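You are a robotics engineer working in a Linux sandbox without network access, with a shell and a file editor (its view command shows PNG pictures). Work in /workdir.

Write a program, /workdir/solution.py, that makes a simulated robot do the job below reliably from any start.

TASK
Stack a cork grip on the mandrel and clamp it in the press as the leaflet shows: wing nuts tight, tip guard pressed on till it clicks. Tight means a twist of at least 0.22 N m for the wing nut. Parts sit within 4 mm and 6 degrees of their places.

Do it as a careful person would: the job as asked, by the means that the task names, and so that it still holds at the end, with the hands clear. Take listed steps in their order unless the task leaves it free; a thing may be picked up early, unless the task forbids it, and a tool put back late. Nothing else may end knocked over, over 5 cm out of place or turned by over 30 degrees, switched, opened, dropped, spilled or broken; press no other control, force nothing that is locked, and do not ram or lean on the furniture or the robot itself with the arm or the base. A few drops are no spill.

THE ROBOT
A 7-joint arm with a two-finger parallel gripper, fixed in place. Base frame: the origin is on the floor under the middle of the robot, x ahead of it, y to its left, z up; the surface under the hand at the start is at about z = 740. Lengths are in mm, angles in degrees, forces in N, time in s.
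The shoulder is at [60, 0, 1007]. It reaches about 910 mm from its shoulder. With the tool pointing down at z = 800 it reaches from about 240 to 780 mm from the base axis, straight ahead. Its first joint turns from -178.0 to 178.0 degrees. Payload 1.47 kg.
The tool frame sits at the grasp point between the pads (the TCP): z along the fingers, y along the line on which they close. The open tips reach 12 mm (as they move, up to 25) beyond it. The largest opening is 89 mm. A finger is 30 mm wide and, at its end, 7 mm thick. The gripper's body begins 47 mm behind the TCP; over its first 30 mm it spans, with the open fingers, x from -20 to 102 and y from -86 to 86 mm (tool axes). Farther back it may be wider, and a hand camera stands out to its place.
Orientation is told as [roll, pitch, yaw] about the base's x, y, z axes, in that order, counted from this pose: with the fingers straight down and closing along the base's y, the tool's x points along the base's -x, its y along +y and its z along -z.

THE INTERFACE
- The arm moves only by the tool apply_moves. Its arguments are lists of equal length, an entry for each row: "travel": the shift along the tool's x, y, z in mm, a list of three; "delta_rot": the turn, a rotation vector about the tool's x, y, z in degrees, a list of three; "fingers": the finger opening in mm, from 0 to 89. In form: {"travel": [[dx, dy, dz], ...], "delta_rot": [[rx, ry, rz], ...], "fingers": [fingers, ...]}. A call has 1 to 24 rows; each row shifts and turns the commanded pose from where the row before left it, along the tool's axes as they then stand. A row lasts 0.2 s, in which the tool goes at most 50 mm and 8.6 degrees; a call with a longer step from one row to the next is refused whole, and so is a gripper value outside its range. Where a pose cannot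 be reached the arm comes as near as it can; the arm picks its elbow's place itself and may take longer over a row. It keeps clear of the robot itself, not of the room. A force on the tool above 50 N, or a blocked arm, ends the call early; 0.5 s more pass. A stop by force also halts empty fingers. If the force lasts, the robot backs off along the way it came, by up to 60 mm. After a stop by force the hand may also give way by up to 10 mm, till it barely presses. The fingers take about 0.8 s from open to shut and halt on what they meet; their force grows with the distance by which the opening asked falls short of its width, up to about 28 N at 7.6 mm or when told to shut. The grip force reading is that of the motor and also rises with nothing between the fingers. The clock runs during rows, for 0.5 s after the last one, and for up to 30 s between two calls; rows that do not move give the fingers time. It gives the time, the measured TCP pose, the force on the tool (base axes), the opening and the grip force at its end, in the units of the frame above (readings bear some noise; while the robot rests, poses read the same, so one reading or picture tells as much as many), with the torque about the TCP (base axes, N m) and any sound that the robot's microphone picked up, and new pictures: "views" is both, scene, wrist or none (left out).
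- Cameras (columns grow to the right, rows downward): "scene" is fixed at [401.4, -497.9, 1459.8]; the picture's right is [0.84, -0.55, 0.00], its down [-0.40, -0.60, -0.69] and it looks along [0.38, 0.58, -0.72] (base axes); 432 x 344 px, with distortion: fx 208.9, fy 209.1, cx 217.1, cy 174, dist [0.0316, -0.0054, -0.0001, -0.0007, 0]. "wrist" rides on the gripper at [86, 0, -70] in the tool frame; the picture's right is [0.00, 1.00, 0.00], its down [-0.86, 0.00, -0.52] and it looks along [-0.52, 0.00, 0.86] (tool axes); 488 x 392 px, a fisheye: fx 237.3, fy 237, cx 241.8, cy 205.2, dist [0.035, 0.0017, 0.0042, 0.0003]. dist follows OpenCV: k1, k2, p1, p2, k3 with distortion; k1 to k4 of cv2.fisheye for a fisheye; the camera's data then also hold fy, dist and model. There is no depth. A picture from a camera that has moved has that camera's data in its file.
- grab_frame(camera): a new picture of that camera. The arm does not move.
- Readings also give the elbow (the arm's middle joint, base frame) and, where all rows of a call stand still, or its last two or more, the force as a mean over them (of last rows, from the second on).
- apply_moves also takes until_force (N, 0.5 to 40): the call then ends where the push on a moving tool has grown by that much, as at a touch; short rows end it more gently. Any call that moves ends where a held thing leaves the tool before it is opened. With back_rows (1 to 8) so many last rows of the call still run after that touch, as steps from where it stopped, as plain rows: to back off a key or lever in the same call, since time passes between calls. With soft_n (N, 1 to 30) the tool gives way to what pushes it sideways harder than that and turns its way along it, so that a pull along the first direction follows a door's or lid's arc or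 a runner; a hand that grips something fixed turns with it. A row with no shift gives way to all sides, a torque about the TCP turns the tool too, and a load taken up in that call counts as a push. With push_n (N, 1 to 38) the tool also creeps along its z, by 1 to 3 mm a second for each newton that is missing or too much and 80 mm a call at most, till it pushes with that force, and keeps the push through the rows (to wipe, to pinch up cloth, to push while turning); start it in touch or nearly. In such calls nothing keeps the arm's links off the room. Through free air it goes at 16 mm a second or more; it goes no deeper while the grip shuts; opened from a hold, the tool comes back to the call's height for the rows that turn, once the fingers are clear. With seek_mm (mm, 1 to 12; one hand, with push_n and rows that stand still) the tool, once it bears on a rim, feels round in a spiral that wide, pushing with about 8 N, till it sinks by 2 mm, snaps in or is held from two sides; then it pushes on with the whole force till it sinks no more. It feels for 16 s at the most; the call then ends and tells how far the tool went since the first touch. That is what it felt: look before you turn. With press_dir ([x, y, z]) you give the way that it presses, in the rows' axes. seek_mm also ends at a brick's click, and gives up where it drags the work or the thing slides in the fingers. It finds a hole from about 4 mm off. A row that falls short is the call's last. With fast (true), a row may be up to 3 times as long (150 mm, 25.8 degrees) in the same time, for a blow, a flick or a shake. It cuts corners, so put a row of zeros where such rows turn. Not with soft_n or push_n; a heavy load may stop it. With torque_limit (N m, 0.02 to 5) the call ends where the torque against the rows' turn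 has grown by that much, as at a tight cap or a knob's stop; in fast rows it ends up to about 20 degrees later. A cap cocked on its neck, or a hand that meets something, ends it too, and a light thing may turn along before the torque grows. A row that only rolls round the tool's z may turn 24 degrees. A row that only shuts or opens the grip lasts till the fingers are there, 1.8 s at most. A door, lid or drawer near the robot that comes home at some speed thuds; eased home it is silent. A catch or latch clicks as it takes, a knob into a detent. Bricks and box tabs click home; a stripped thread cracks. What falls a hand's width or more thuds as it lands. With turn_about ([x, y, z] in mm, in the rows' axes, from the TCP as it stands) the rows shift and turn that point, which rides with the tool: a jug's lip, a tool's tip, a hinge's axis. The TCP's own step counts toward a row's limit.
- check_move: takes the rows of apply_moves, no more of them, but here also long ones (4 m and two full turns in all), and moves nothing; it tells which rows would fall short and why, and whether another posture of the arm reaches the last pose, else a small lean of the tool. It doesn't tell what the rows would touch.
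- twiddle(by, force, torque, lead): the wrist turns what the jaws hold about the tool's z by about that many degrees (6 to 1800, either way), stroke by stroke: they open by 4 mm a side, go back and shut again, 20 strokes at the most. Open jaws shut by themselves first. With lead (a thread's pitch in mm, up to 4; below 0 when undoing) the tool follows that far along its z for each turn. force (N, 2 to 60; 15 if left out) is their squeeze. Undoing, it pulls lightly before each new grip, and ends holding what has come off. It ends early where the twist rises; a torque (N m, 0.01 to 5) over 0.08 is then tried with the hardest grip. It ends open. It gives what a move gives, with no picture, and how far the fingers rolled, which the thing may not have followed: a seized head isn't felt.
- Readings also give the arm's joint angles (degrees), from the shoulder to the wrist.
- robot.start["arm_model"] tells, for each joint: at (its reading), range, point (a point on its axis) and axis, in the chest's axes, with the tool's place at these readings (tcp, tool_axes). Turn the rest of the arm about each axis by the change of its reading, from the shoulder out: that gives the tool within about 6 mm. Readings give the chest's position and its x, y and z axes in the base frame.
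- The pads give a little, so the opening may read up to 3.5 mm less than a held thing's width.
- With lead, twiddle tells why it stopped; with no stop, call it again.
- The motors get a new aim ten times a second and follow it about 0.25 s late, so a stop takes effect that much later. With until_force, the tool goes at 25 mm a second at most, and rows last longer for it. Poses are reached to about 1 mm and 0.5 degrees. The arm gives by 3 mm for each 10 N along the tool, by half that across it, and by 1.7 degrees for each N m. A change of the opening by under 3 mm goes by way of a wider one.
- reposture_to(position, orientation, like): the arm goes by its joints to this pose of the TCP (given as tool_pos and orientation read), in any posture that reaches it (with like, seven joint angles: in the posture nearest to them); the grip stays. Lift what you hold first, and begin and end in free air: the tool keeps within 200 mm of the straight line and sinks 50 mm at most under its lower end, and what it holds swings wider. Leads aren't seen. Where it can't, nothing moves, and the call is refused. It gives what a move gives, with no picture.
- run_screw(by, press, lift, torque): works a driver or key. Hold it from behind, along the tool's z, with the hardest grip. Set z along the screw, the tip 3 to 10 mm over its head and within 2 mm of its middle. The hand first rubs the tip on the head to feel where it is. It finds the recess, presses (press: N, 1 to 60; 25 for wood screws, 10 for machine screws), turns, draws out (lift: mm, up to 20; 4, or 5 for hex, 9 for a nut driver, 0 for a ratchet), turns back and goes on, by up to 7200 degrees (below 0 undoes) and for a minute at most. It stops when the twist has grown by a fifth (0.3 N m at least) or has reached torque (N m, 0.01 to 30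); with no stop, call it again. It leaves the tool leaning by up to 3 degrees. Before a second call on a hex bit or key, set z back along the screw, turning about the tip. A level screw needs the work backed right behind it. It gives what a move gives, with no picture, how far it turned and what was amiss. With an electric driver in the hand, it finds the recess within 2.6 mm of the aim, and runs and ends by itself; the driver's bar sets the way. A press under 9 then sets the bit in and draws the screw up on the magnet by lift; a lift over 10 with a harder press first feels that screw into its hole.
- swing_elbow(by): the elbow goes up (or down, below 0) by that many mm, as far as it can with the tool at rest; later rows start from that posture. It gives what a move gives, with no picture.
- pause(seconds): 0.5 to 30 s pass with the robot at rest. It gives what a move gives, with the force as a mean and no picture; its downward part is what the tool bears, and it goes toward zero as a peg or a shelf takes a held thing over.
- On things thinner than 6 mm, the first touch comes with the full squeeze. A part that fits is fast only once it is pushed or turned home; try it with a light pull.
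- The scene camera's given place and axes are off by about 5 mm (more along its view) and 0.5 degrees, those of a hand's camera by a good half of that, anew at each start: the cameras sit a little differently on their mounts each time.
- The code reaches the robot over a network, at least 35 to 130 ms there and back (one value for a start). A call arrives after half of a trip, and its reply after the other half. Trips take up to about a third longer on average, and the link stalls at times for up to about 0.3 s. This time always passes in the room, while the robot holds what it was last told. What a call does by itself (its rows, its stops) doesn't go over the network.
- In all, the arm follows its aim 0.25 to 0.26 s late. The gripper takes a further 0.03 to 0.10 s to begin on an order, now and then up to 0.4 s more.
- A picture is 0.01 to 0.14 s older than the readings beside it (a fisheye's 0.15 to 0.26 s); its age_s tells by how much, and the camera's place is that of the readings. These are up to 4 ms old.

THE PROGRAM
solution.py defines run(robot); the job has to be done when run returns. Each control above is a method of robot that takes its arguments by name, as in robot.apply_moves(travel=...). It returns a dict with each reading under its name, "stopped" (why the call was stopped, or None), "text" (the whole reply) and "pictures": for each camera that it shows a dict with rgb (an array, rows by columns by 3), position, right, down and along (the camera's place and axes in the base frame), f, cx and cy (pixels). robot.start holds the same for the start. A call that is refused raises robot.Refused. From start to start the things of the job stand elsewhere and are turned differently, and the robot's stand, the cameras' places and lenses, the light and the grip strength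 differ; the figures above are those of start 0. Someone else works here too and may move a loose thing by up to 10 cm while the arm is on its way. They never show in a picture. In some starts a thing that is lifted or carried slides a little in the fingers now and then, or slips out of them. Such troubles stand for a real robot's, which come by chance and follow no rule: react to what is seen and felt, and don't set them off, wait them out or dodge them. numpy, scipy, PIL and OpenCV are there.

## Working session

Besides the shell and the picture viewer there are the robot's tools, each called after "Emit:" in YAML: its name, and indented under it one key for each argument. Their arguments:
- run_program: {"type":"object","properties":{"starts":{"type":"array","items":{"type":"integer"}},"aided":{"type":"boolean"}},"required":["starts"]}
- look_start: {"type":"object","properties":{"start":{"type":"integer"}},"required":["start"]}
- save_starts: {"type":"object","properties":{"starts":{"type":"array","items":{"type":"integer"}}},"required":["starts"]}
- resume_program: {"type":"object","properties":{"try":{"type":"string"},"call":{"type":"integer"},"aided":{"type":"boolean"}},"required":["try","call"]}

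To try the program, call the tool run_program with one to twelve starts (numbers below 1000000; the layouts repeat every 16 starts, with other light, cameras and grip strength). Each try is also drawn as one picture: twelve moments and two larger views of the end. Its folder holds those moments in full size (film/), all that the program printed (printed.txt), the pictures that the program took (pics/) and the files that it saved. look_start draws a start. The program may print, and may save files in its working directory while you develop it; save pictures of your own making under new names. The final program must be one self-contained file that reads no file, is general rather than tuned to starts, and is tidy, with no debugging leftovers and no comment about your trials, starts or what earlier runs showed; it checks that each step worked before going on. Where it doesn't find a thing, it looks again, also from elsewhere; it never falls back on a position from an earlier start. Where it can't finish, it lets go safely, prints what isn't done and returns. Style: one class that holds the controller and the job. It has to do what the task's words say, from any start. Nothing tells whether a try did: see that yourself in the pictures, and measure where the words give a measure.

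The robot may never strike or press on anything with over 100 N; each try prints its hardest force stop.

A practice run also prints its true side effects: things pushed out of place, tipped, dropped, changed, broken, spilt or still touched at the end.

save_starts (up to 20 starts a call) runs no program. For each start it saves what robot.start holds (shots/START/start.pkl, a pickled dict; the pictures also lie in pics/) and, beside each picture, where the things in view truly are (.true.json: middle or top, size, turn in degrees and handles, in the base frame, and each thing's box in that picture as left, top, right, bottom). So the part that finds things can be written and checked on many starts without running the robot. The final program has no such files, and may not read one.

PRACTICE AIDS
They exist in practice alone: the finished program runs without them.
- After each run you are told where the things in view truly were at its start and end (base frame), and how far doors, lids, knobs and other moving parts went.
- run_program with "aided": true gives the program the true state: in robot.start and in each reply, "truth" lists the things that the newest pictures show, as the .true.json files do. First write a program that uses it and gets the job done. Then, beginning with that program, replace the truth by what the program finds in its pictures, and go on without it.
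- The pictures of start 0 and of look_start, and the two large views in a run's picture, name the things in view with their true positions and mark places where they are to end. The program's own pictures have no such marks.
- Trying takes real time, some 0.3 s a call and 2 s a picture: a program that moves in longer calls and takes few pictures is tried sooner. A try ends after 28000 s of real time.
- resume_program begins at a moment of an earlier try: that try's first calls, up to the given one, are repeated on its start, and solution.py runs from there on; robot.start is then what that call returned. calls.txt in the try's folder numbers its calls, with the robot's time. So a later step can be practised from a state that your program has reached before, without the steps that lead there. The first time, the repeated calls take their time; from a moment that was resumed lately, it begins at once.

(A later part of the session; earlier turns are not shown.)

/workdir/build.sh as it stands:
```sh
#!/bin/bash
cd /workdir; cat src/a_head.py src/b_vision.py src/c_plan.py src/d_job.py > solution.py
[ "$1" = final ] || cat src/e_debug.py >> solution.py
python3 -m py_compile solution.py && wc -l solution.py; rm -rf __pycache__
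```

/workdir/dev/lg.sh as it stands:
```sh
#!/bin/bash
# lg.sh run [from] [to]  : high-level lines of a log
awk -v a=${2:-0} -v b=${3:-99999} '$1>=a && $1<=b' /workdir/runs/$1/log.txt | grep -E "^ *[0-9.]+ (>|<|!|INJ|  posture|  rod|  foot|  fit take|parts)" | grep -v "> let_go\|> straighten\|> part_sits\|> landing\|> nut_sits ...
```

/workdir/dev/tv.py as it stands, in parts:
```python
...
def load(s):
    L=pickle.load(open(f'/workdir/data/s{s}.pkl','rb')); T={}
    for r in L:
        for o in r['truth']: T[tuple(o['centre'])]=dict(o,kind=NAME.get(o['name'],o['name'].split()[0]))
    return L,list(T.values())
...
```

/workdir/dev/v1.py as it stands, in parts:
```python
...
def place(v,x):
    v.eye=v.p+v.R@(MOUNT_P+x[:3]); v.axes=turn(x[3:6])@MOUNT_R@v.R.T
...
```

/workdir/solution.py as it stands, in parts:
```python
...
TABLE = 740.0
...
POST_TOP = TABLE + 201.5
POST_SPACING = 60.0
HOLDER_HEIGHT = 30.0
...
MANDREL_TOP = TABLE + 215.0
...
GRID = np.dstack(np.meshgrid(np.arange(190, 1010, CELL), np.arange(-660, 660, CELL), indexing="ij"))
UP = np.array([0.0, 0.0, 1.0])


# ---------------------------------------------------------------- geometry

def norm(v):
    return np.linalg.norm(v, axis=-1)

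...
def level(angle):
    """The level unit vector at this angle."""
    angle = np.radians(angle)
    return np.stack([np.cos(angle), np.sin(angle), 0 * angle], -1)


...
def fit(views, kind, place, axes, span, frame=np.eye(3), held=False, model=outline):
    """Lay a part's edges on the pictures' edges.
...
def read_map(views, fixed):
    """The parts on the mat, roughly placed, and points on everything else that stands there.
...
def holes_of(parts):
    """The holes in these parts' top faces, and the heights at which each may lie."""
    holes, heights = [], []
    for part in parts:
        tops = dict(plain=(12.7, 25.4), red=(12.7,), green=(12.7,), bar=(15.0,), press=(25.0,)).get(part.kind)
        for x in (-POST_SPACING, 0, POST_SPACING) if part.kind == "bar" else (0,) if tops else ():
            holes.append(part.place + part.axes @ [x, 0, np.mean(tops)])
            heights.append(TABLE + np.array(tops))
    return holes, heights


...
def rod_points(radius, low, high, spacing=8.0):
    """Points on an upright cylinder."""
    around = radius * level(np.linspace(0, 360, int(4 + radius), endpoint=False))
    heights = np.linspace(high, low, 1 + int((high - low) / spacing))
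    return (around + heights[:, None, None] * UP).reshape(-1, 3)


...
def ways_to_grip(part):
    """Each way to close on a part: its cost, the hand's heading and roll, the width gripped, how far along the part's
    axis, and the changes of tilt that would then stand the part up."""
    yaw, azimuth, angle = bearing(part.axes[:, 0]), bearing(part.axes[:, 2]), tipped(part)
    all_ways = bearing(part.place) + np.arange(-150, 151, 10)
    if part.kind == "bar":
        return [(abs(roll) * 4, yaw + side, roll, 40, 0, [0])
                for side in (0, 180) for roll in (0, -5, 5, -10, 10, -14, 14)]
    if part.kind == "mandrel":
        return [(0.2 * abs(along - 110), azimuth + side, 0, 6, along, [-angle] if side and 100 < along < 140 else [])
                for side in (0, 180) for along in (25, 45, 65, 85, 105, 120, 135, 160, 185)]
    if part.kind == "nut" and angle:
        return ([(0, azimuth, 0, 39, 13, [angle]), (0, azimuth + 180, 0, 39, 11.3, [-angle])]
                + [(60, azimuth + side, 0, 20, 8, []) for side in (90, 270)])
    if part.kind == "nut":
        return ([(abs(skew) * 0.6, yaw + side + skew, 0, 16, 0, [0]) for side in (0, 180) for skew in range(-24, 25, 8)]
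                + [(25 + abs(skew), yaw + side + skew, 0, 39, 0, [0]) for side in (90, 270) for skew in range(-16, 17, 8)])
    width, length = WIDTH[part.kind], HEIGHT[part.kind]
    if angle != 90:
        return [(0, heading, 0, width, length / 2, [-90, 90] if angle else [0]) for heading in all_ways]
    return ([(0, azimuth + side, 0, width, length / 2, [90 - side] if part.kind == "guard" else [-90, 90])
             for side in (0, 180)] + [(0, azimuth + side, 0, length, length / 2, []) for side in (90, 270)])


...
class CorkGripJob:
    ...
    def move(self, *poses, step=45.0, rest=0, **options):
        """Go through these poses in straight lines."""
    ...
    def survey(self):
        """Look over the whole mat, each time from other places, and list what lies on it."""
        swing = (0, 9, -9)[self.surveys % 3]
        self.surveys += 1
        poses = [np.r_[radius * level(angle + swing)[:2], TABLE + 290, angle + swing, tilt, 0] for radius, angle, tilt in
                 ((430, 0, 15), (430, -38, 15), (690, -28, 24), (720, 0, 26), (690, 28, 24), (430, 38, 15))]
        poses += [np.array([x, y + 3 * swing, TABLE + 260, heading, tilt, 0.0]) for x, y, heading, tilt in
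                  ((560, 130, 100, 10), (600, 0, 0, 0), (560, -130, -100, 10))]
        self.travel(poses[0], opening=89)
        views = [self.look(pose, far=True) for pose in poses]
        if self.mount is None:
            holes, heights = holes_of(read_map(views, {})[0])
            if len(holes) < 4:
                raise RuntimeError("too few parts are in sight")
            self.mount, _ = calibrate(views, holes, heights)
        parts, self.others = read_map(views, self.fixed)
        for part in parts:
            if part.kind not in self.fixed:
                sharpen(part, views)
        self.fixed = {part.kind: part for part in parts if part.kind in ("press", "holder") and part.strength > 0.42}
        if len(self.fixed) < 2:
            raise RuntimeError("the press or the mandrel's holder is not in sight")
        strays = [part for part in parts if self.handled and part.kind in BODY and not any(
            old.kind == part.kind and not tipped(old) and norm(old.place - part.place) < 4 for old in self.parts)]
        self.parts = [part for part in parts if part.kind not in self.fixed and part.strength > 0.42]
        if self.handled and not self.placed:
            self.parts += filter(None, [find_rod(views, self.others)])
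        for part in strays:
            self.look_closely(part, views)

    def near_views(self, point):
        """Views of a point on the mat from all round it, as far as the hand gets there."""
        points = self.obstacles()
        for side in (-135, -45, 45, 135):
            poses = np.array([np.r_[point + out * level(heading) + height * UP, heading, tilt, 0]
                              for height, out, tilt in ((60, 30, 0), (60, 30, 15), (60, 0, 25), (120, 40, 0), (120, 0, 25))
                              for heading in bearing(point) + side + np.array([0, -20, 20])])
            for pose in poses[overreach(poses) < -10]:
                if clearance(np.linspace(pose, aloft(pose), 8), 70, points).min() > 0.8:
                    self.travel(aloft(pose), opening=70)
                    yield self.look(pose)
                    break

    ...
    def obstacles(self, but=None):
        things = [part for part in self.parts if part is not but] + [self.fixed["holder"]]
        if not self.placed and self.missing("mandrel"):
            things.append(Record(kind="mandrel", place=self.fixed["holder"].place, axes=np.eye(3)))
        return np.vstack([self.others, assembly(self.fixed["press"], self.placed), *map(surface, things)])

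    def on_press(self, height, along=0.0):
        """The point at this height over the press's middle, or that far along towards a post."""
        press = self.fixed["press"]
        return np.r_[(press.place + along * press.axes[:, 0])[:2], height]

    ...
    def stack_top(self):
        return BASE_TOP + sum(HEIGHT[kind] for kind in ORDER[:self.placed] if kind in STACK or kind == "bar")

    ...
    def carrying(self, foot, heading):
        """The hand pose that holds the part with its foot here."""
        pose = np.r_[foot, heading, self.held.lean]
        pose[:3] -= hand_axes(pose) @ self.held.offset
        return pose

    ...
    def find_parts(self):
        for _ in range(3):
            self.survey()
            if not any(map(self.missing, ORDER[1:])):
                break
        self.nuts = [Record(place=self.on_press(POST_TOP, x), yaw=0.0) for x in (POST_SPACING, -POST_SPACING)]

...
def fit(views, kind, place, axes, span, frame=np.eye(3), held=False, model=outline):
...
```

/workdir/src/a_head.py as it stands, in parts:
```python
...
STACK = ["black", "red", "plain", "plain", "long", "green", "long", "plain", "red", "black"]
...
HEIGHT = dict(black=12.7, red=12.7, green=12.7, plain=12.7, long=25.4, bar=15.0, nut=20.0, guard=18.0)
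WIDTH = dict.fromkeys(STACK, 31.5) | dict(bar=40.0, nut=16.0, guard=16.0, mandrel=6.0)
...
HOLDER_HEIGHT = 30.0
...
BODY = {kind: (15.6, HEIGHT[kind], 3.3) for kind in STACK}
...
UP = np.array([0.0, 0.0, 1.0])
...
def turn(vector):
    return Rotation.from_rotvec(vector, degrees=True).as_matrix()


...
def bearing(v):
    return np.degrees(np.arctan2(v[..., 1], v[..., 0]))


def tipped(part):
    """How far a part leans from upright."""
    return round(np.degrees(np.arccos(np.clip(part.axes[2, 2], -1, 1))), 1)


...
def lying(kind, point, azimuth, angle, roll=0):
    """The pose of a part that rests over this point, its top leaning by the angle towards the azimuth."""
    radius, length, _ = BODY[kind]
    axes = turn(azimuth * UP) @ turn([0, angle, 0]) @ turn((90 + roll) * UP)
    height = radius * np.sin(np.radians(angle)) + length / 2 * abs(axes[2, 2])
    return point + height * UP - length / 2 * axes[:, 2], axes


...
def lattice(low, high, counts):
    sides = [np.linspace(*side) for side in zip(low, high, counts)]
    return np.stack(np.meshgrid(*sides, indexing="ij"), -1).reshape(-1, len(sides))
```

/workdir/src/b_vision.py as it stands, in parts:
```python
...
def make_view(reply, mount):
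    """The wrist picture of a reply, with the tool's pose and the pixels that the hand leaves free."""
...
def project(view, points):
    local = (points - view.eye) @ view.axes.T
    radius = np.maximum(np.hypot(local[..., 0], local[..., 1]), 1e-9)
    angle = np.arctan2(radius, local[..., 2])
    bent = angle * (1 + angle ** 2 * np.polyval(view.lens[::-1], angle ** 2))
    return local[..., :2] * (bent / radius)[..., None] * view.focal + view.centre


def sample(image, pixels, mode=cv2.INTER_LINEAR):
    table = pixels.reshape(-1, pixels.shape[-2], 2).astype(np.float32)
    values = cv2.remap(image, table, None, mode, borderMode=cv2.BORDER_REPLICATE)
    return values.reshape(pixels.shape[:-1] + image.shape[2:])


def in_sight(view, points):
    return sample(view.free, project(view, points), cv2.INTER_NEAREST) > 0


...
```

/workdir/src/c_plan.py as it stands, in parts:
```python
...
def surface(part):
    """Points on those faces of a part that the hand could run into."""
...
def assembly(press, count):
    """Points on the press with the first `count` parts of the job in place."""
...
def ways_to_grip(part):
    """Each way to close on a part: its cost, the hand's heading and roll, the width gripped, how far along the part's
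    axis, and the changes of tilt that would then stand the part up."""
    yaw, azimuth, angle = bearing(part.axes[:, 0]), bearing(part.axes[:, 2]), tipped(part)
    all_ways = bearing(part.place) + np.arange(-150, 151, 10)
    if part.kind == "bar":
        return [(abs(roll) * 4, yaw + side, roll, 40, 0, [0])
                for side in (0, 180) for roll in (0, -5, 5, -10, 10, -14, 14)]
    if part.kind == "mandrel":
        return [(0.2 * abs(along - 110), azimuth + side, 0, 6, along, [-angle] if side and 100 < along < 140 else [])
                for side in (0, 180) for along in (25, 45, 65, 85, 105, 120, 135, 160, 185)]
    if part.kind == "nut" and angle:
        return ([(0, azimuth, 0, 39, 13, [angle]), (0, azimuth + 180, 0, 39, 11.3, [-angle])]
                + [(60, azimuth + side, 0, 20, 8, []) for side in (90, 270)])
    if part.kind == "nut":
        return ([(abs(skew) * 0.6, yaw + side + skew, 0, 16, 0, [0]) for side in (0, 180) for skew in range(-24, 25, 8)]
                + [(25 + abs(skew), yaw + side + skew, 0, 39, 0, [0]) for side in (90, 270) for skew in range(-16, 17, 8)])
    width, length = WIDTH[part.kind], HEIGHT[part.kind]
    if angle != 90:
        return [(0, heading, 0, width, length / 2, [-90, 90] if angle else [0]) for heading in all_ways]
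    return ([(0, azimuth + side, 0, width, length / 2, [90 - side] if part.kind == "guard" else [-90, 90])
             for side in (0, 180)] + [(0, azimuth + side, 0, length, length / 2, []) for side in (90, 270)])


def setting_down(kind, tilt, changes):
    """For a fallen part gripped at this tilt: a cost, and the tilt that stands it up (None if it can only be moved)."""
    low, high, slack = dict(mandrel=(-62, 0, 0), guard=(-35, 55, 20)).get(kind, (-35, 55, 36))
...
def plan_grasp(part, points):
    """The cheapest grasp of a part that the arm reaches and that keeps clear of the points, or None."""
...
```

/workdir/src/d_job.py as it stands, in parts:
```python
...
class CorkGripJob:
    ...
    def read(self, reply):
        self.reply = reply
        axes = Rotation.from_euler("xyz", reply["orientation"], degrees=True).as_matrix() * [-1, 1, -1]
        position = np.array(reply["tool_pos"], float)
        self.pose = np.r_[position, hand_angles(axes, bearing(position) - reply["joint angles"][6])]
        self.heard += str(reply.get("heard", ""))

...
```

```bash
cd /workdir; grep -n "passed its limit" runs/042_start10/log.txt | cut -c1-80; n=$(grep -n "passed its limit" runs/042_start10/log.txt | head -1 | cut -d: -f1); sed -n "$((n-16)),$((n+4))p" runs/042_start10/log.txt | sed 's/  */ /g; s/np.float64//g; s/array//g' | cut -c1-250; echo; W=250 dev/lg.sh 042_start15 | grep -v parts | tail -14; echo;  W=250 dev/lg.sh 042_start13 | grep -v parts | tail -12
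```

```text
464:  602.1       near_views 12 [ 248.2  586.9 1010.3  -34.8   -1.5    4.5] err 
465:  602.1 !  look_closely a move was stopped in row 6: the force on the tool p
466:  602.1 !  survey a move was stopped in row 6: the force on the tool passed 
 560.2 survey 9 [ 423.9 65.6 1029.7 9.2 15.2 0.1] err [-0.8 -1.7 -0.3 0.2 0.2 0.1] F [-0.4, -1.2, -0.3] Tz -0.02 gap 89.0 j [33, -36, -19] 
 561.3 survey 3 [ 424.6 66.9 1030.5 9.1 15.1 0.2] err [-0.1 -0.4 0.5 0.1 0.1 0.2] F [1.2, -0.1, 0.0] Tz -0.02 gap 89.0 j [34, -35, -19] 
 563.7 survey 9 [ 377.6 -207.4 1030.8 -29.3 14.9 0.1] err [ 1.5 1.1 0.8 -0.3 -0.1 0.1] F [0.2, -0.6, 0.3] Tz 0.02 gap 89.0 j [10, -39, -35] 
 566.8 survey 9 [ 650.6 -222.2 1029.3 -19.1 24.1 0.1] err [-1.8 2.4 -0.7 -0.1 0.1 0.1] F [0.2, 0.1, 0.7] Tz -0.01 gap 89.0 j [21, 18, -48] 
 569.4 survey 10 [ 709.6 107.8 1027.7 9. 25.9 0.1] err [-1.5 -4.8 -2.3 0. -0.1 0.1] F [-0.4, 0.6, -0.3] Tz -0.01 gap 89.0 j [41, 20, -36] 
 571.9 survey 10 [ 550.9 416.2 1029.2 37. 24.1 -0.2] err [-0.2 0.9 -0.8 -0. 0.1 -0.2] F [-0.2, -0.4, -0.4] Tz 0.04 gap 89.0 j [63, 16, -26] 
 574.3 survey 9 [ 293.6 314.5 1031. 47.2 14.9 0. ] err [ 0.3 0. 1. 0.2 -0.1 0. ] F [0.0, -0.1, 1.3] Tz -0.01 gap 89.0 j [71, -30, -14] 
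 576.9 survey 10 [ 561.9 157.3 1000.5 99.9 10. -0.1] err [ 1.9 0.3 0.5 -0.1 -0. -0.1] F [-0.7, -0.8, -0.5] Tz 0.0 gap 89.0 j [68, 17, -62] 
 580.4 survey 14 [ 599.3 -1. 1099.9 0. -0.1 -0.1] err [-0.7 -1. -0.1 0. -0.1 -0.1] F [-0.3, -0.1, 0.5] Tz -0.02 gap 89.0 j [53, 32, -79] 
 580.4 > straighten real 557
 584.2 survey 5 [ 600.3 28.4 1000.1 0. 0.1 0. ] err [0.3 1.4 0.1 0. 0.1 0. ] F [0.2, -1.0, -0.7] Tz 0.01 gap 89.0 j [2, 13, 1] 
 588.0 survey 16 [ 560.5 -103.2 999.4 -100. 9.9 0. ] err [ 0.5 -0.2 -0.6 0. -0.1 0. ] F [0.1, -0.3, 0.4] Tz 0.0 gap 89.0 j [2, 7, -10] 
 588.0 > look_closely ('nut', ([213. , 612.5, 740. ])) real 568
 596.5 near_views 18 [ 226.1 585. 1008.7 -64.5 0.4 0.1] err [ 0. -0.5 -1.3 -0.3 0.4 0.1] F [0.6, 0.1, 0.2] Tz 0.01 gap 70.1 j [52, 31, 32] 
 598.5 near_views 7 [224.2 587.4 798.2 -63.9 -0.1 -0.1] err [-1.9 1.9 -1.8 0.3 -0.1 -0.1] F [1.0, 0.1, -0.2] Tz -0.04 gap 70.1 j [54, 41, 26] 
 600.4 near_views 6 [ 227.6 584.5 1009.7 -63.9 -0.2 -0.1] err [ 3. -2.5 -0.3 0.1 -0.1 -0. ] F [0.7, -1.0, -0.2] Tz 0.02 gap 70.1 j [53, 30, 31] 
 602.1 near_views 12 [ 248.2 586.9 1010.3 -34.8 -1.5 4.5] err [ 8.2 -38.7 0.3 -60.6 -1.5 4.5] F [1.1, -0.3, 0.9] Tz 0.03 gap 65.5 j [47, 28, 35] stopped in row 6: the force on the tool passed its limit at 66 N (the 
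 602.1 ! look_closely a move was stopped in row 6: the force on the tool passed its limit at 66 N (the readings are from after the stop); the commanded pose is now the measured one
 602.1 ! survey a move was stopped in row 6: the force on the tool passed its limit at 66 N (the readings are from after the stop); the commanded pose is now the measured one
 602.1 > let_go real 576
 603.5 let_go 1 [ 248.2 585.4 1007.2 -34.5 -1.3 4.1] err [ 0. -1.5 -3.1 0.3 0.2 -0.4] F [-1.1, -3.6, -0.9] Tz -0.05 gap 69.0 j [47, 28, 35] 

 1174.2 posture 3 [ 862.4 -189.8 740. ] -> guard 90.0 151 [ 863.1 -184. 747.8] s 1.03 true ([862.0, -184.0, 748.0], [739.0, 757.0], 62.0, 90)
 1174.2 > look_closely ('nut', ([191.9, 300.9, 740. ]))
 1204.3 posture 4 [191.9 300.9 740. ] -> guard 90.0 -89 [198.3 299.8 747.8] s 0.35 true None
 1241.9 > look_closely ('guard', ([ 862.2, -183.4, 740. ]))
 1241.9 posture 3 [ 862.2 -183.4 740. ] -> guard 90.0 152 [ 862.8 -184. 747.8] s 1.04 true ([862.0, -184.0, 748.0], [739.0, 757.0], 62.0, 90)
 1282.1 > look_closely ('guard', ([ 862.1, -183.5, 740. ]))
 1282.1 posture 3 [ 862.1 -183.5 740. ] -> guard 90.0 -27 [ 863.4 -183.3 747.8] s 1.04 true ([862.0, -184.0, 748.0], [739.0, 757.0], 62.0, 90)
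 1325.9 > look_closely ('plain', ([ 862., -190., 740.]))
 1325.9 posture 3 [ 862. -190. 740.] -> guard 90.0 150 [ 863. -184. 747.8] s 1.02 true ([862.0, -184.0, 748.0], [739.0, 757.0], 62.0, 90)
 1360.7 > look_closely ('guard', ([ 862.3, -183.9, 740. ]))
 1360.7 posture 3 [ 862.3 -183.9 740. ] -> guard 90.0 -30 [ 862.8 -184.4 747.8] s 1.03 true ([862.0, -184.0, 748.0], [739.0, 757.0], 62.0, 90)
 1396.3 > look_closely ('guard', ([ 860.7, -182.9, 740. ]))
 1396.3 posture 3 [ 860.7 -182.9 740. ] -> guard 90.0 -29 [ 862.6 -183.5 747.8] s 1.04 true ([862.0, -184.0, 748.0], [739.0, 757.0], 62.0, 90)
 1396.3 ! attempt gave up at: guard

 821.2 posture 3 [ 551.2 -127.5 740. ] -> plain 90.0 6 [ 545.4 -128.3 755.6] s 0.91 true ([545.0, -128.0, 756.0], [739.0, 772.0], 97.0, 90)
 854.3 > look_closely ('long', ([ 550.5, -125.7, 740. ]))
 881.8 posture 3 [ 550.5 -125.7 740. ] -> plain 90.0 6 [ 545.4 -128.6 755.6] s 0.91 true ([545.0, -128.0, 756.0], [739.0, 772.0], 97.0, 90)
 916.1 > look_closely ('long', ([ 550.8, -128.6, 740. ]))
 935.4 posture 3 [ 550.8 -128.6 740. ] -> plain 90.0 6 [ 545.5 -128.7 755.6] s 0.89 true ([545.0, -128.0, 756.0], [739.0, 772.0], 97.0, 90)
 967.3 > look_closely ('nut', ([ 551.4, -124.9, 740. ]))
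 986.6 posture 3 [ 551.4 -124.9 740. ] -> plain 90.0 6 [ 545.4 -128.7 755.6] s 0.89 true ([545.0, -128.0, 756.0], [739.0, 772.0], 97.0, 90)
 1021.6 > look_closely ('long', ([ 550.1, -125.9, 740. ]))
 1048.7 posture 3 [ 550.1 -125.9 740. ] -> plain 90.0 6 [ 545.4 -128.6 755.6] s 0.89 true ([545.0, -128.0, 756.0], [739.0, 772.0], 97.0, 90)
 1081.3 > look_closely ('long', ([ 550.6, -127.8, 740. ]))
 1100.6 posture 3 [ 550.6 -127.8 740. ] -> plain 90.0 7 [ 545.3 -128.4 755.6] s 0.90 true ([545.0, -128.0, 756.0], [739.0, 772.0], 97.0, 90)
 1100.6 ! attempt gave up at: plain
```

```bash
cd /workdir && W=220 dev/lg.sh 042_start5 0 700 | grep -v " parts " | head -60
```

```text
 3.2 > attempt finding the parts
 29.2 > attempt fetching parts
 29.2 > take ('guard', (0.0), ([ 665.2, -114.4, 770.6, -9.8, -7. , 0. ]), 16.0, 30.0, 9.0, -7, 2)
 45.1 fit take guard [ 661.3 -114. 740. ] d [-0.9 -0.1 0. ] [0. 0. 0.] s 1.00 true ([663.0, -114.0, 749.0], [740.0, 758.0], 137.0, 0)
 54.1 < landing [457.3 -80.3 772. -10. -7. 0. ]
 56.3 INJECTED DROP guard 1 10 [ 499.2 -89.1 1013.1 -9.8 -7. 0. ]
 57.5 ! put_down the guard left the fingers
 90.7 rod None
 90.7 > attempt mandrel
 112.5 INJECTED DROP mandrel 6 10 [ 618.9 -70.7 1000.2 8.2 20. 0. ]
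 142.1 rod ((92.7), -143, ([ 663.4, -138.4, 747.9]), 0.68)
 142.1 > look_closely ('guard', ([ 708.5, -115.2, 740. ]))
 178.9 posture 4 [ 708.5 -115.2 740. ] -> guard 90.0 -28 [ 701.6 -110.1 747.8] s 0.63 true ([578.0, -109.0, 774.0], [765.0, 783.0], 128.0, 180)
 178.9 > take ('mandrel', (92.7), ([ 680. , -125.6, 769.1, 37.5, 0. , 0. ]), 6, 20, 85, None, 107)
 189.1 fit take mandrel [746.7 -73.9 752.8] d [-0.5 -0.5 0. ] [-0. 0. 0.1] s 0.67 true ([663.0, -138.0, 750.0], [740.0, 759.0], -54.0, 93)
 196.4 < landing [401.2 43.2 758.7 -95.8 -2.9 0. ]
 237.9 rod ((89.8), 84, ([403.9, 66.2, 743.3]), 0.69)
 237.9 > look_closely ('plain', ([ 647.5, -235.8, 740. ]))
 280.4 posture 4 [ 647.5 -235.8 740. ] -> plain 0.0 0 [ 647.4 -235.7 746.4] s 0.73 true ([647.0, -236.0, 746.0], [740.0, 753.0], -116.0, 0)
 280.4 > look_closely ('nut', ([ 710.5, -116.2, 740. ]))
 319.1 posture 4 [ 710.5 -116.2 740. ] -> nut 0.0 0 [ 710.8 -116.1 745. ] s 0.78 true ([711.0, -116.0, 750.0], [740.0, 760.0], -63.0, 0)
 319.1 > take ('mandrel', (89.8), ([404. , 67.3, 768.6, -95.9, 29. , 0. ]), 6, 20, 105, (-60.8), 17)
 334.1 fit take mandrel [392. -38.6 743. ] d [ 1.1 -0.5 0. ] [ 0. -0. -0.2] s 0.65 true ([404.0, 66.0, 743.0], [739.0, 747.0], 174.0, 90)
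 355.1 foot [-0. 0. 0.] true ([721.0, 94.0, 887.0], [781.0, 993.0], 73.0, 1)
 355.1 > feel_in [729.3 100.5 770. ] 130.12920188212803 10 4
 366.9 < feel_in False
 368.1 foot [-0.2 0.2 0. ] true ([721.0, 93.0, 885.0], [779.0, 991.0], 73.0, 2)
 368.1 > feel_in [729.3 100.5 770. ] 130.12920188212803 10 6
 385.4 < feel_in False
 386.6 foot [-1. 1.2 0. ] true ([720.0, 93.0, 887.0], [781.0, 993.0], 73.0, 2)
 386.6 > feel_in [729.3 100.5 770. ] 130.12920188212803 10 9
 411.8 < feel_in False
 413.0 foot [-2.4 2.9 0. ] true ([720.0, 93.0, 887.0], [781.0, 993.0], 73.0, 4)
 413.0 > feel_in [729.3 100.5 770. ] 130.12920188212803 10 12
 446.4 < feel_in False
 450.2 < landing [413.6 108.9 766.2 -90. 29.3 0. ]
 493.8 rod ((89.7), 90, ([414.3, 105.4, 743.6]), 0.68)
 543.1 rod ((89.9), 90, ([414.8, 105.6, 743.1]), 0.68)
 543.1 > take ('mandrel', (89.9), ([414.8, 106.7, 768.6, -89.6, 29. , 0. ]), 6, 20, 105, (-60.900000000000006), 17)
 556.9 fit take mandrel [414.2 0.1 743. ] d [ 1.4 -0.5 0. ] [ 0. -0. -0.2] s 0.66 true ([415.0, 106.0, 743.0], [739.0, 747.0], -180.0, 90)
 575.9 foot [-0. 0. 0.] true ([720.0, 93.0, 885.0], [779.0, 991.0], 74.0, 0)
 575.9 > feel_in [729.3 100.5 770. ] 130.12920188212803 10 4
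 580.1 < feel_in True
 602.9 foot [1. 0.1 0. ] true ([598.0, -59.0, 881.0], [775.0, 987.0], 74.0, 0)
 602.9 > feel_in [599.6 -69.9 765. ] 7.829708814285736 10 4
 612.5 < feel_in True
 618.8 > attempt black
 618.8 > take ('black', (0.0), ([493.5, 293. , 766.1, 30.7, 0. , 0. ]), 31.5, 45.5, 6.35, 0, 0)
 623.2 fit take black [493.4 292.4 740. ] d [-0. -0.5 0. ] [0. 0. 0.] s 0.73 true ([494.0, 293.0, 746.0], [740.0, 753.0], 136.0, 0)
 634.2 > feel_in [599.5 -65.3 955. ] 0.1292018821280294 9 3
 642.7 < feel_in True
 648.2 < part_sits True
 648.2 > attempt red
 648.2 > take ('red', (0.0), ([ 536.1, -293.7, 766.1, -28.7, 0. , 0. ]), 31.5, 45.5, 6.35, 0, 0)
 652.0 fit take red [ 535.8 -293.6 740. ] d [-0.3 0.1 0. ] [0. 0. 0.] s 0.89 true ([536.0, -294.0, 746.0], [740.0, 753.0], -171.0, 0)
 664.0 > feel_in [599.2 -69.5 955. ] 0.1292018821280294 9 3
 668.3 < feel_in True
 673.8 < part_sits True
 673.8 > attempt plain
 673.8 > take ('plain', (0.0), ([498.6, 83.4, 766.1, 9.5, 0. , 0. ]), 31.5, 45.5, 6.35, 0, 0)
```

```bash
cd /workdir && python3 - <<'P'
import cv2,glob,numpy as np,json
fs=[f'runs/042_start{s}/pics/000_scene.png' for s in (10,15,7,5)]
im=[cv2.resize(cv2.imread(f),None,fx=1.6,fy=1.6,interpolation=cv2.INTER_CUBIC) for f in fs]
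h=min(i.shape[0] for i in im); w=min(i.shape[1] for i in im); im=[i[:h,:w] for i in im]
cv2.imwrite('/tmp/a.png',np.vstack([np.hstack(im[:2]),np.hstack(im[2:])]))
P
grep -h "look_closely (" runs/04[02]*/log.txt runs/03[789]*/log.txt | sed 's/np.float64//g; s/array//g; s/ real.*//' | awk -F'[][,]' '{print int($3/20)*20, int($4/20)*20}' | awk '$1<330 || $2>440 || $2<-500 || $1>880' | sort | uniq -c
```

```text
      1 180 -280
      1 180 300
      1 200 600
```

View /tmp/a.png

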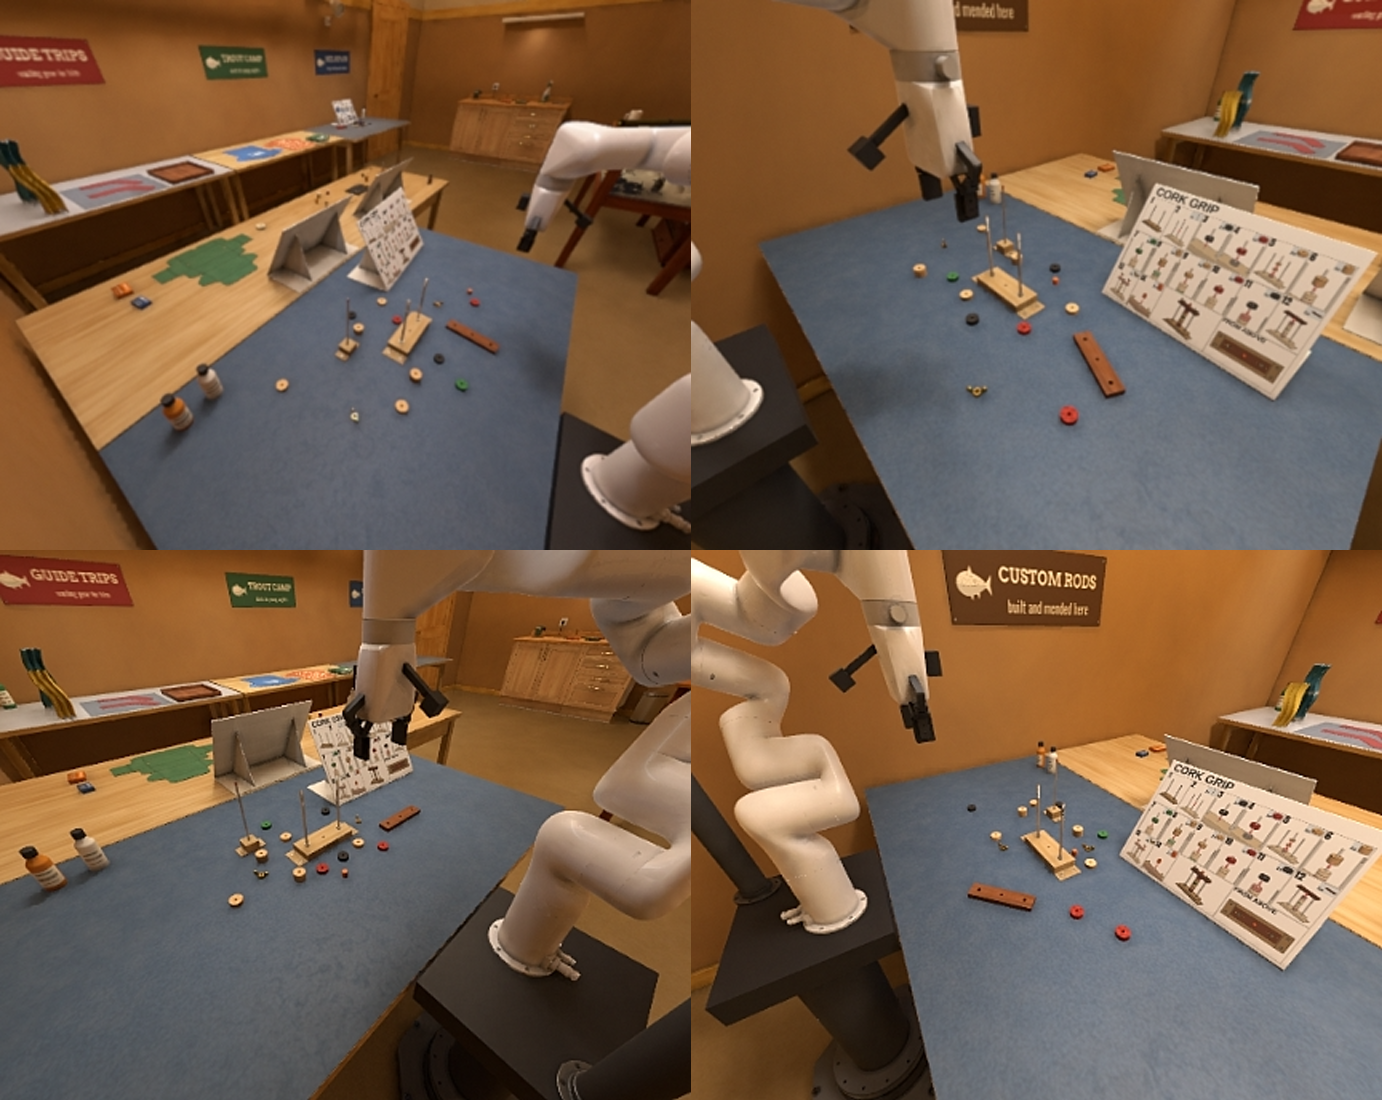

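```bash
cd /workdir && cat > dev/t6.py <<'P'
exec(open('/workdir/dev/tv.py').read())
for s in range(16):
    L,T=load(s); press=[o for o in T if 'press' in o['name'] and 'bar' not in o['name']]
    rod=[o for o in T if o['kind']=='mandrel'][0]
    ys=np.arange(350,1000,2.); out=[]
    for r in L:
        v=make_view(r,np.zeros(6))
        for x in (400,600,800):
            p=np.c_[np.full_like(ys,x),ys,np.full_like(ys,740)]
            ok=in_sight(v,p); c=sample(v.log,project(v,p)); blue=(c[:,2]-c[:,0])>-0.15
            e=[y for y,a,b,o in zip(ys[1:],blue[:-1],blue[1:],ok[1:]&ok[:-1]) if a and not b and o and not blue[(ys>y)&ok].any() and ((ys>y)&ok).sum()>15]
            out+=e
    print(s,'holder y',rod['centre'][1],'edge',np.median(out) if out else None,len(out), 'parts y',min(o['centre'][1] for o in T if o['kind'] in BODY)-rod['centre'][1]+168,max(o['centre'][1] for o in T if o['kind'] in BODY)-rod['centre'][1]+168, 'min x',min(o['centre'][0] for o in T if o['kind'] in BODY))
P
python3 dev/t6.py
```

```text
0 holder y 198.0 edge 760.0 3 parts y -404.0 319.0 min x 306.0
1 holder y 148.0 edge 724.0 3 parts y -279.0 295.0 min x 437.0
2 holder y 198.0 edge 764.0 3 parts y -419.0 441.0 min x 376.0
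3 holder y 148.0 edge 716.0 3 parts y -310.0 324.0 min x 448.0
4 holder y 198.0 edge 768.0 3 parts y -404.0 379.0 min x 494.0
5 holder y 98.0 edge 663.0 4 parts y -320.0 363.0 min x 492.0
6 holder y 198.0 edge 764.0 3 parts y -429.0 335.0 min x 328.0
7 holder y 248.0 edge 810.0 3 parts y -150.0 294.0 min x 456.0
8 holder y 198.0 edge 768.0 3 parts y -397.0 279.0 min x 445.0
9 holder y 148.0 edge 716.0 3 parts y -424.0 403.0 min x 418.0
10 holder y 48.0 edge 618.0 5 parts y -335.0 380.0 min x 400.0
11 holder y 98.0 edge 666.0 4 parts y -420.0 369.0 min x 404.0
12 holder y 148.0 edge 720.0 3 parts y -345.0 390.0 min x 452.0
13 holder y 48.0 edge 618.0 4 parts y -355.0 349.0 min x 441.0
14 holder y -2.0 edge 568.0 5 parts y -287.0 353.0 min x 357.0
15 holder y 98.0 edge 662.0 4 parts y -363.0 334.0 min x 415.0
```

```bash
cd /workdir && python3 - <<'P'
def sub(f,a,b):
    s=open(f).read(); assert s.count(a)==1,(f,a,s.count(a)); open(f,'w').write(s.replace(a,b))
A,B,C,D=[f'src/{n}.py' for n in('a_head','b_vision','c_plan','d_job')]
sub(D,'''            raise RuntimeError("the press or the mandrel's holder is not in sight")
''','''            raise RuntimeError("the press or the mandrel's holder is not in sight")
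        middle = self.fixed["press"].place[1]
        self.others = np.vstack([others, WALL + [0, middle, 0]])
        parts = [part for part in parts if abs(part.place[1] - middle) < WORK_WIDTH / 2 and part.place[0] > NEAREST]
''')
sub(D,'parts, self.others = read_map(views, self.fixed)','parts, others = read_map(views, self.fixed)')
sub(A,'''UP = np.array([0.0, 0.0, 1.0])
''','''UP = np.array([0.0, 0.0, 1.0])

# The part of the bench that the hand works on, and the wall at the bench's left end (y counted from the press).
WORK_WIDTH = 1140.0
NEAREST = 240.0
WALL = np.array([[x, 740, TABLE + z] for x in range(150, 951, 25) for z in range(0, 451, 30)])
''')
P
./build.sh final; sed -n '/def survey/,/def near_views/p' solution.py; awk 'length>120' solution.py | wc -l; awk 'length>125' solution.py; python3 -m pyflakes solution.py 2>&1 | head
```

```text
1439 solution.py
    def survey(self):
        """Look over the whole mat, each time from other places, and list what lies on it."""
        swing = (0, 9, -9)[self.surveys % 3]
        self.surveys += 1
        poses = [np.r_[radius * level(angle + swing)[:2], TABLE + 290, angle + swing, tilt, 0] for radius, angle, tilt in
                 ((430, 0, 15), (430, -38, 15), (690, -28, 24), (720, 0, 26), (690, 28, 24), (430, 38, 15))]
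        poses += [np.array([x, y + 3 * swing, TABLE + 260, heading, tilt, 0.0]) for x, y, heading, tilt in
                  ((560, 130, 100, 10), (600, 0, 0, 0), (560, -130, -100, 10))]
        self.travel(poses[0], opening=89)
        views = [self.look(pose, far=True) for pose in poses]
        if self.mount is None:
            holes, heights = holes_of(read_map(views, {})[0])
            if len(holes) < 4:
                raise RuntimeError("too few parts are in sight")
            self.mount, _ = calibrate(views, holes, heights)
        parts, others = read_map(views, self.fixed)
        for part in parts:
            if part.kind not in self.fixed:
                sharpen(part, views)
        self.fixed = {part.kind: part for part in parts if part.kind in ("press", "holder") and part.strength > 0.42}
        if len(self.fixed) < 2:
            raise RuntimeError("the press or the mandrel's holder is not in sight")
        middle = self.fixed["press"].place[1]
        self.others = np.vstack([others, WALL + [0, middle, 0]])
        parts = [part for part in parts if abs(part.place[1] - middle) < WORK_WIDTH / 2 and part.place[0] > NEAREST]
        strays = [part for part in parts if self.handled and part.kind in BODY and not any(
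            old.kind == part.kind and not tipped(old) and norm(old.place - part.place) < 4 for old in self.parts)]
        self.parts = [part for part in parts if part.kind not in self.fixed and part.strength > 0.42]
        if self.handled and not self.placed:
            self.parts += filter(None, [find_rod(views, self.others)])
        for part in strays:
            self.look_closely(part, views)

    def near_views(self, point):
8
        points = [lattice((-20, -20, 15), (20, 20, HOLDER_HEIGHT), (7, 7, 2)), lattice((-40, -20, 7), (40, 20, 7), (12, 6, 1))]
python3.13: No module named pyflakes
```

```bash
cd /workdir && cat > dev/t7.py <<'P'
exec(open('/workdir/dev/tv.py').read())
import itertools
press=Record(kind='press',place=np.array([600,-120,740.]),axes=turn(90*UP)); holder=Record(kind='holder',place=np.array([730,50,740.]),axes=turn(0*UP))
pts=np.vstack([assembly(press,8),surface(holder)])
base=ways_to_grip
def skewed(part):
    w=base(part)
    if tipped(part)==90 and part.kind in STACK+['guard']:
        az=bearing(part.axes[:,2]); W,L=WIDTH[part.kind],HEIGHT[part.kind]
        w+=[(abs(k),az+side+k,0,W,L/2,[]) for side in (0,180) for k in (-30,-15,15,30)]
    return w
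rng=np.random.default_rng(0)
cases=[('plain',545.4,-128.3,6,90)]
for kind,ang in (('plain',90),('plain',0),('long',90),('guard',90),('nut',120)):
    for _ in range(30):
        cases.append((kind,rng.uniform(480,550),-120+rng.uniform(-130,130),rng.uniform(0,360),ang))
R={}
for kind,x,y,az,ang in cases:
    p,a=lying(kind,np.array([x,y,740.]),az,ang); r=[]
    for f in (base,skewed):
        ways_to_grip=f; g=plan_grasp(Record(kind=kind,place=p,axes=a),pts); r.append(g is not None)
    R.setdefault((kind,ang),[]).append(r)
    if x==545.4 or not r[1]: print(kind,round(x),round(y),round(az),ang,r)
print({k:np.mean(v,0) for k,v in R.items()})
P
python3 dev/t7.py
```

```text
plain 545 -128 6 90 [False, False]
plain 549 -72 234 90 [False, False]
plain 546 -130 273 90 [False, False]
plain 547 -154 199 0 [False, False]
plain 550 -168 66 0 [False, False]
long 548 -97 115 90 [False, False]
long 541 -127 329 90 [False, False]
long 550 -47 175 90 [False, False]
guard 548 -119 271 90 [False, False]
guard 544 -126 311 90 [False, False]
guard 545 -72 297 90 [False, False]
guard 543 -161 86 90 [False, False]
nut 538 -98 172 120 [False, False]
nut 539 -53 249 120 [False, False]
nut 544 -36 64 120 [False, False]
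nut 549 -181 299 120 [False, False]
nut 549 -32 280 120 [False, False]
nut 542 -86 128 120 [False, False]
nut 529 -98 264 120 [False, False]
{('plain', 90): array([0.87, 0.9 ]), ('plain', 0): array([0.93, 0.93]), ('long', 90): array([0.83, 0.9 ]), ('guard', 90): array([0.77, 0.87]), ('nut', 120): array([0.77, 0.77])}
```

```bash
cd /workdir && python3 - <<'P'
def sub(f,a,b):
    s=open(f).read(); assert s.count(a)==1,(f,a,s.count(a)); open(f,'w').write(s.replace(a,b))
A,B,C,D=[f'src/{n}.py' for n in('a_head','b_vision','c_plan','d_job')]
sub(C,'''    return ([(0, azimuth + side, 0, width, length / 2, [90 - side] if part.kind == "guard" else [-90, 90])
             for side in (0, 180)] + [(0, azimuth + side, 0, length, length / 2, []) for side in (90, 270)])
''','''    return ([(0, azimuth + side, 0, width, length / 2, [90 - side] if part.kind == "guard" else [-90, 90])
             for side in (0, 180)]
            + [(0, azimuth + side, 0, length, length / 2, []) for side in (90, 270)]
            + [(2 * abs(skew), azimuth + side + skew, 0, width, length / 2, [])
               for side in (0, 180) for skew in (-25, -12, 12, 25)])
''')
sub(C,'''        points = [lattice((-20, -20, 15), (20, 20, HOLDER_HEIGHT), (7, 7, 2)), lattice((-40, -20, 7), (40, 20, 7), (12, 6, 1))]
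''','''        points = [lattice((-20, -20, 15), (20, 20, HOLDER_HEIGHT), (7, 7, 2)),
                  lattice((-40, -20, 7), (40, 20, 7), (12, 6, 1))]
''')
P
./build.sh final; awk 'length>120 {print FILENAME":"FNR": "$0}' src/[a-d]_*.py
```

```text
1443 solution.py
src/c_plan.py:36:             points += [part.place + press.axes[:, 0] * x + rod_points(19.5, 12, 22) for x in (-POST_SPACING, POST_SPACING)]
src/c_plan.py:134:                 + [(25 + abs(skew), yaw + side + skew, 0, 39, 0, [0]) for side in (90, 270) for skew in range(-16, 17, 8)])
src/d_job.py:115:         poses = [np.r_[radius * level(angle + swing)[:2], TABLE + 290, angle + swing, tilt, 0] for radius, angle, tilt in
src/d_job.py:149:                               for height, out, tilt in ((60, 30, 0), (60, 30, 15), (60, 0, 25), (120, 40, 0), (120, 0, 25))
src/d_job.py:233:             found = fit([view], part.kind, part.place, part.axes, [11, 11, 0, 0, 0, dict(nut=15, bar=3).get(part.kind, 0)])
src/d_job.py:480:         self.move(self.carrying(self.on_press(max(self.stack_top() + 1, MANDREL_TOP - 46)), heading), step=5, until_force=5)
src/d_job.py:578:         """Run both nuts down to the bar, then tighten them in turn, the higher one first so that the bar stays level."""
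```

```bash
cd /workdir && python3 - <<'P'
def sub(f,a,b):
    s=open(f).read(); assert s.count(a)==1,(f,a,s.count(a)); open(f,'w').write(s.replace(a,b))
A,B,C,D=[f'src/{n}.py' for n in('a_head','b_vision','c_plan','d_job')]
sub(C,'''            points += [part.place + press.axes[:, 0] * x + rod_points(19.5, 12, 22) for x in (-POST_SPACING, POST_SPACING)]
''','''            points += [part.place + press.axes[:, 0] * x + rod_points(19.5, 12, 22) for x in POSTS]
''')
sub(C,'''        return ([(abs(skew) * 0.6, yaw + side + skew, 0, 16, 0, [0]) for side in (0, 180) for skew in range(-24, 25, 8)]
                + [(25 + abs(skew), yaw + side + skew, 0, 39, 0, [0]) for side in (90, 270) for skew in range(-16, 17, 8)])
''','''        return ([(abs(skew) * 0.6, yaw + side + skew, 0, 16, 0, [0]) for side in (0, 180) for skew in range(-24, 25, 8)]
                + [(25 + abs(skew), yaw + side + skew, 0, 39, 0, [0])
                   for side in (90, 270) for skew in range(-16, 17, 8)])
''')
sub(D,'''        poses = [np.r_[radius * level(angle + swing)[:2], TABLE + 290, angle + swing, tilt, 0] for radius, angle, tilt in
                 ((430, 0, 15), (430, -38, 15), (690, -28, 24), (720, 0, 26), (690, 28, 24), (430, 38, 15))]
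''','''        fan = (430, 0, 15), (430, -38, 15), (690, -28, 24), (720, 0, 26), (690, 28, 24), (430, 38, 15)
        poses = [np.r_[radius * level(angle + swing)[:2], TABLE + 290, angle + swing, tilt, 0]
                 for radius, angle, tilt in fan]
''')
sub(D,'''        points = self.obstacles()
        for side in (-135, -45, 45, 135):
            poses = np.array([np.r_[point + out * level(heading) + height * UP, heading, tilt, 0]
                              for height, out, tilt in ((60, 30, 0), (60, 30, 15), (60, 0, 25), (120, 40, 0), (120, 0, 25))
''','''        points = self.obstacles()
        stances = (60, 30, 0), (60, 30, 15), (60, 0, 25), (120, 40, 0), (120, 0, 25)
        for side in (-135, -45, 45, 135):
            poses = np.array([np.r_[point + out * level(heading) + height * UP, heading, tilt, 0]
                              for height, out, tilt in stances
''')
sub(D,'''            found = fit([view], part.kind, part.place, part.axes, [11, 11, 0, 0, 0, dict(nut=15, bar=3).get(part.kind, 0)])
''','''            spin = dict(nut=15, bar=3).get(part.kind, 0)
            found = fit([view], part.kind, part.place, part.axes, [11, 11, 0, 0, 0, spin])
''')
sub(D,'''        self.move(self.carrying(self.on_press(max(self.stack_top() + 1, MANDREL_TOP - 46)), heading), step=5, until_force=5)
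''','''        # The hand can follow the ring only until its body nears the mandrel's tip; from there the ring slides.
        lowest = self.on_press(max(self.stack_top() + 1, MANDREL_TOP - 46))
        self.move(self.carrying(lowest, heading), step=5, until_force=5)
''')
sub(D,'''"""Run both nuts down to the bar, then tighten them in turn, the higher one first so that the bar stays level."""''',
'''"""Run both nuts down, then tighten them in turn, the higher one first so that the bar stays level."""''')
import re
for f in (A,B,C,D):
    s=open(f).read(); s=s.replace('(-POST_SPACING, POST_SPACING)','POSTS').replace('(POST_SPACING, -POST_SPACING)','POSTS[::-1]').replace('(-POST_SPACING, 0, POST_SPACING)','(POSTS[0], 0, POSTS[1])').replace('POST_SPACING = 60.0','POSTS = (-60.0, 60.0)'); open(f,'w').write(s)
P
./build.sh final; grep -n "POST_SPACING\|POSTS" solution.py; awk 'length>120' solution.py; python3 - <<'P'
import ast,re
s=open('/workdir/solution.py').read(); t=ast.parse(s)
names=[n.name for n in ast.walk(t) if isinstance(n,ast.FunctionDef)]+[x.id for n in t.body if isinstance(n,ast.Assign) for tg in n.targets for x in ast.walk(tg) if isinstance(x,ast.Name)]
print([n for n in names if len(re.findall(r'\b'+n+r'\b',s))<2])
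exec(s)
P
cp solution.py solution_043.py
```

```text
1449 solution.py
24:POSTS = (-60.0, 60.0)
328:        edges += [arc(4.65, 15, 20, at=(x, 0)) for x in POSTS]
344:        for x in POSTS:
503:        for x in (POSTS[0], 0, POSTS[1]) if part.kind == "bar" else (0,) if tops else ():
591:        points += [rod_points(4, 25, POST_TOP - TABLE, 14) + [x, 0, 0] for x in POSTS]
612:            points += [part.place + press.axes[:, 0] * x + rod_points(19.5, 12, 22) for x in POSTS]
1159:        self.nuts = [Record(place=self.on_press(POST_TOP, x), yaw=0.0) for x in POSTS[::-1]]
['__init__']
```

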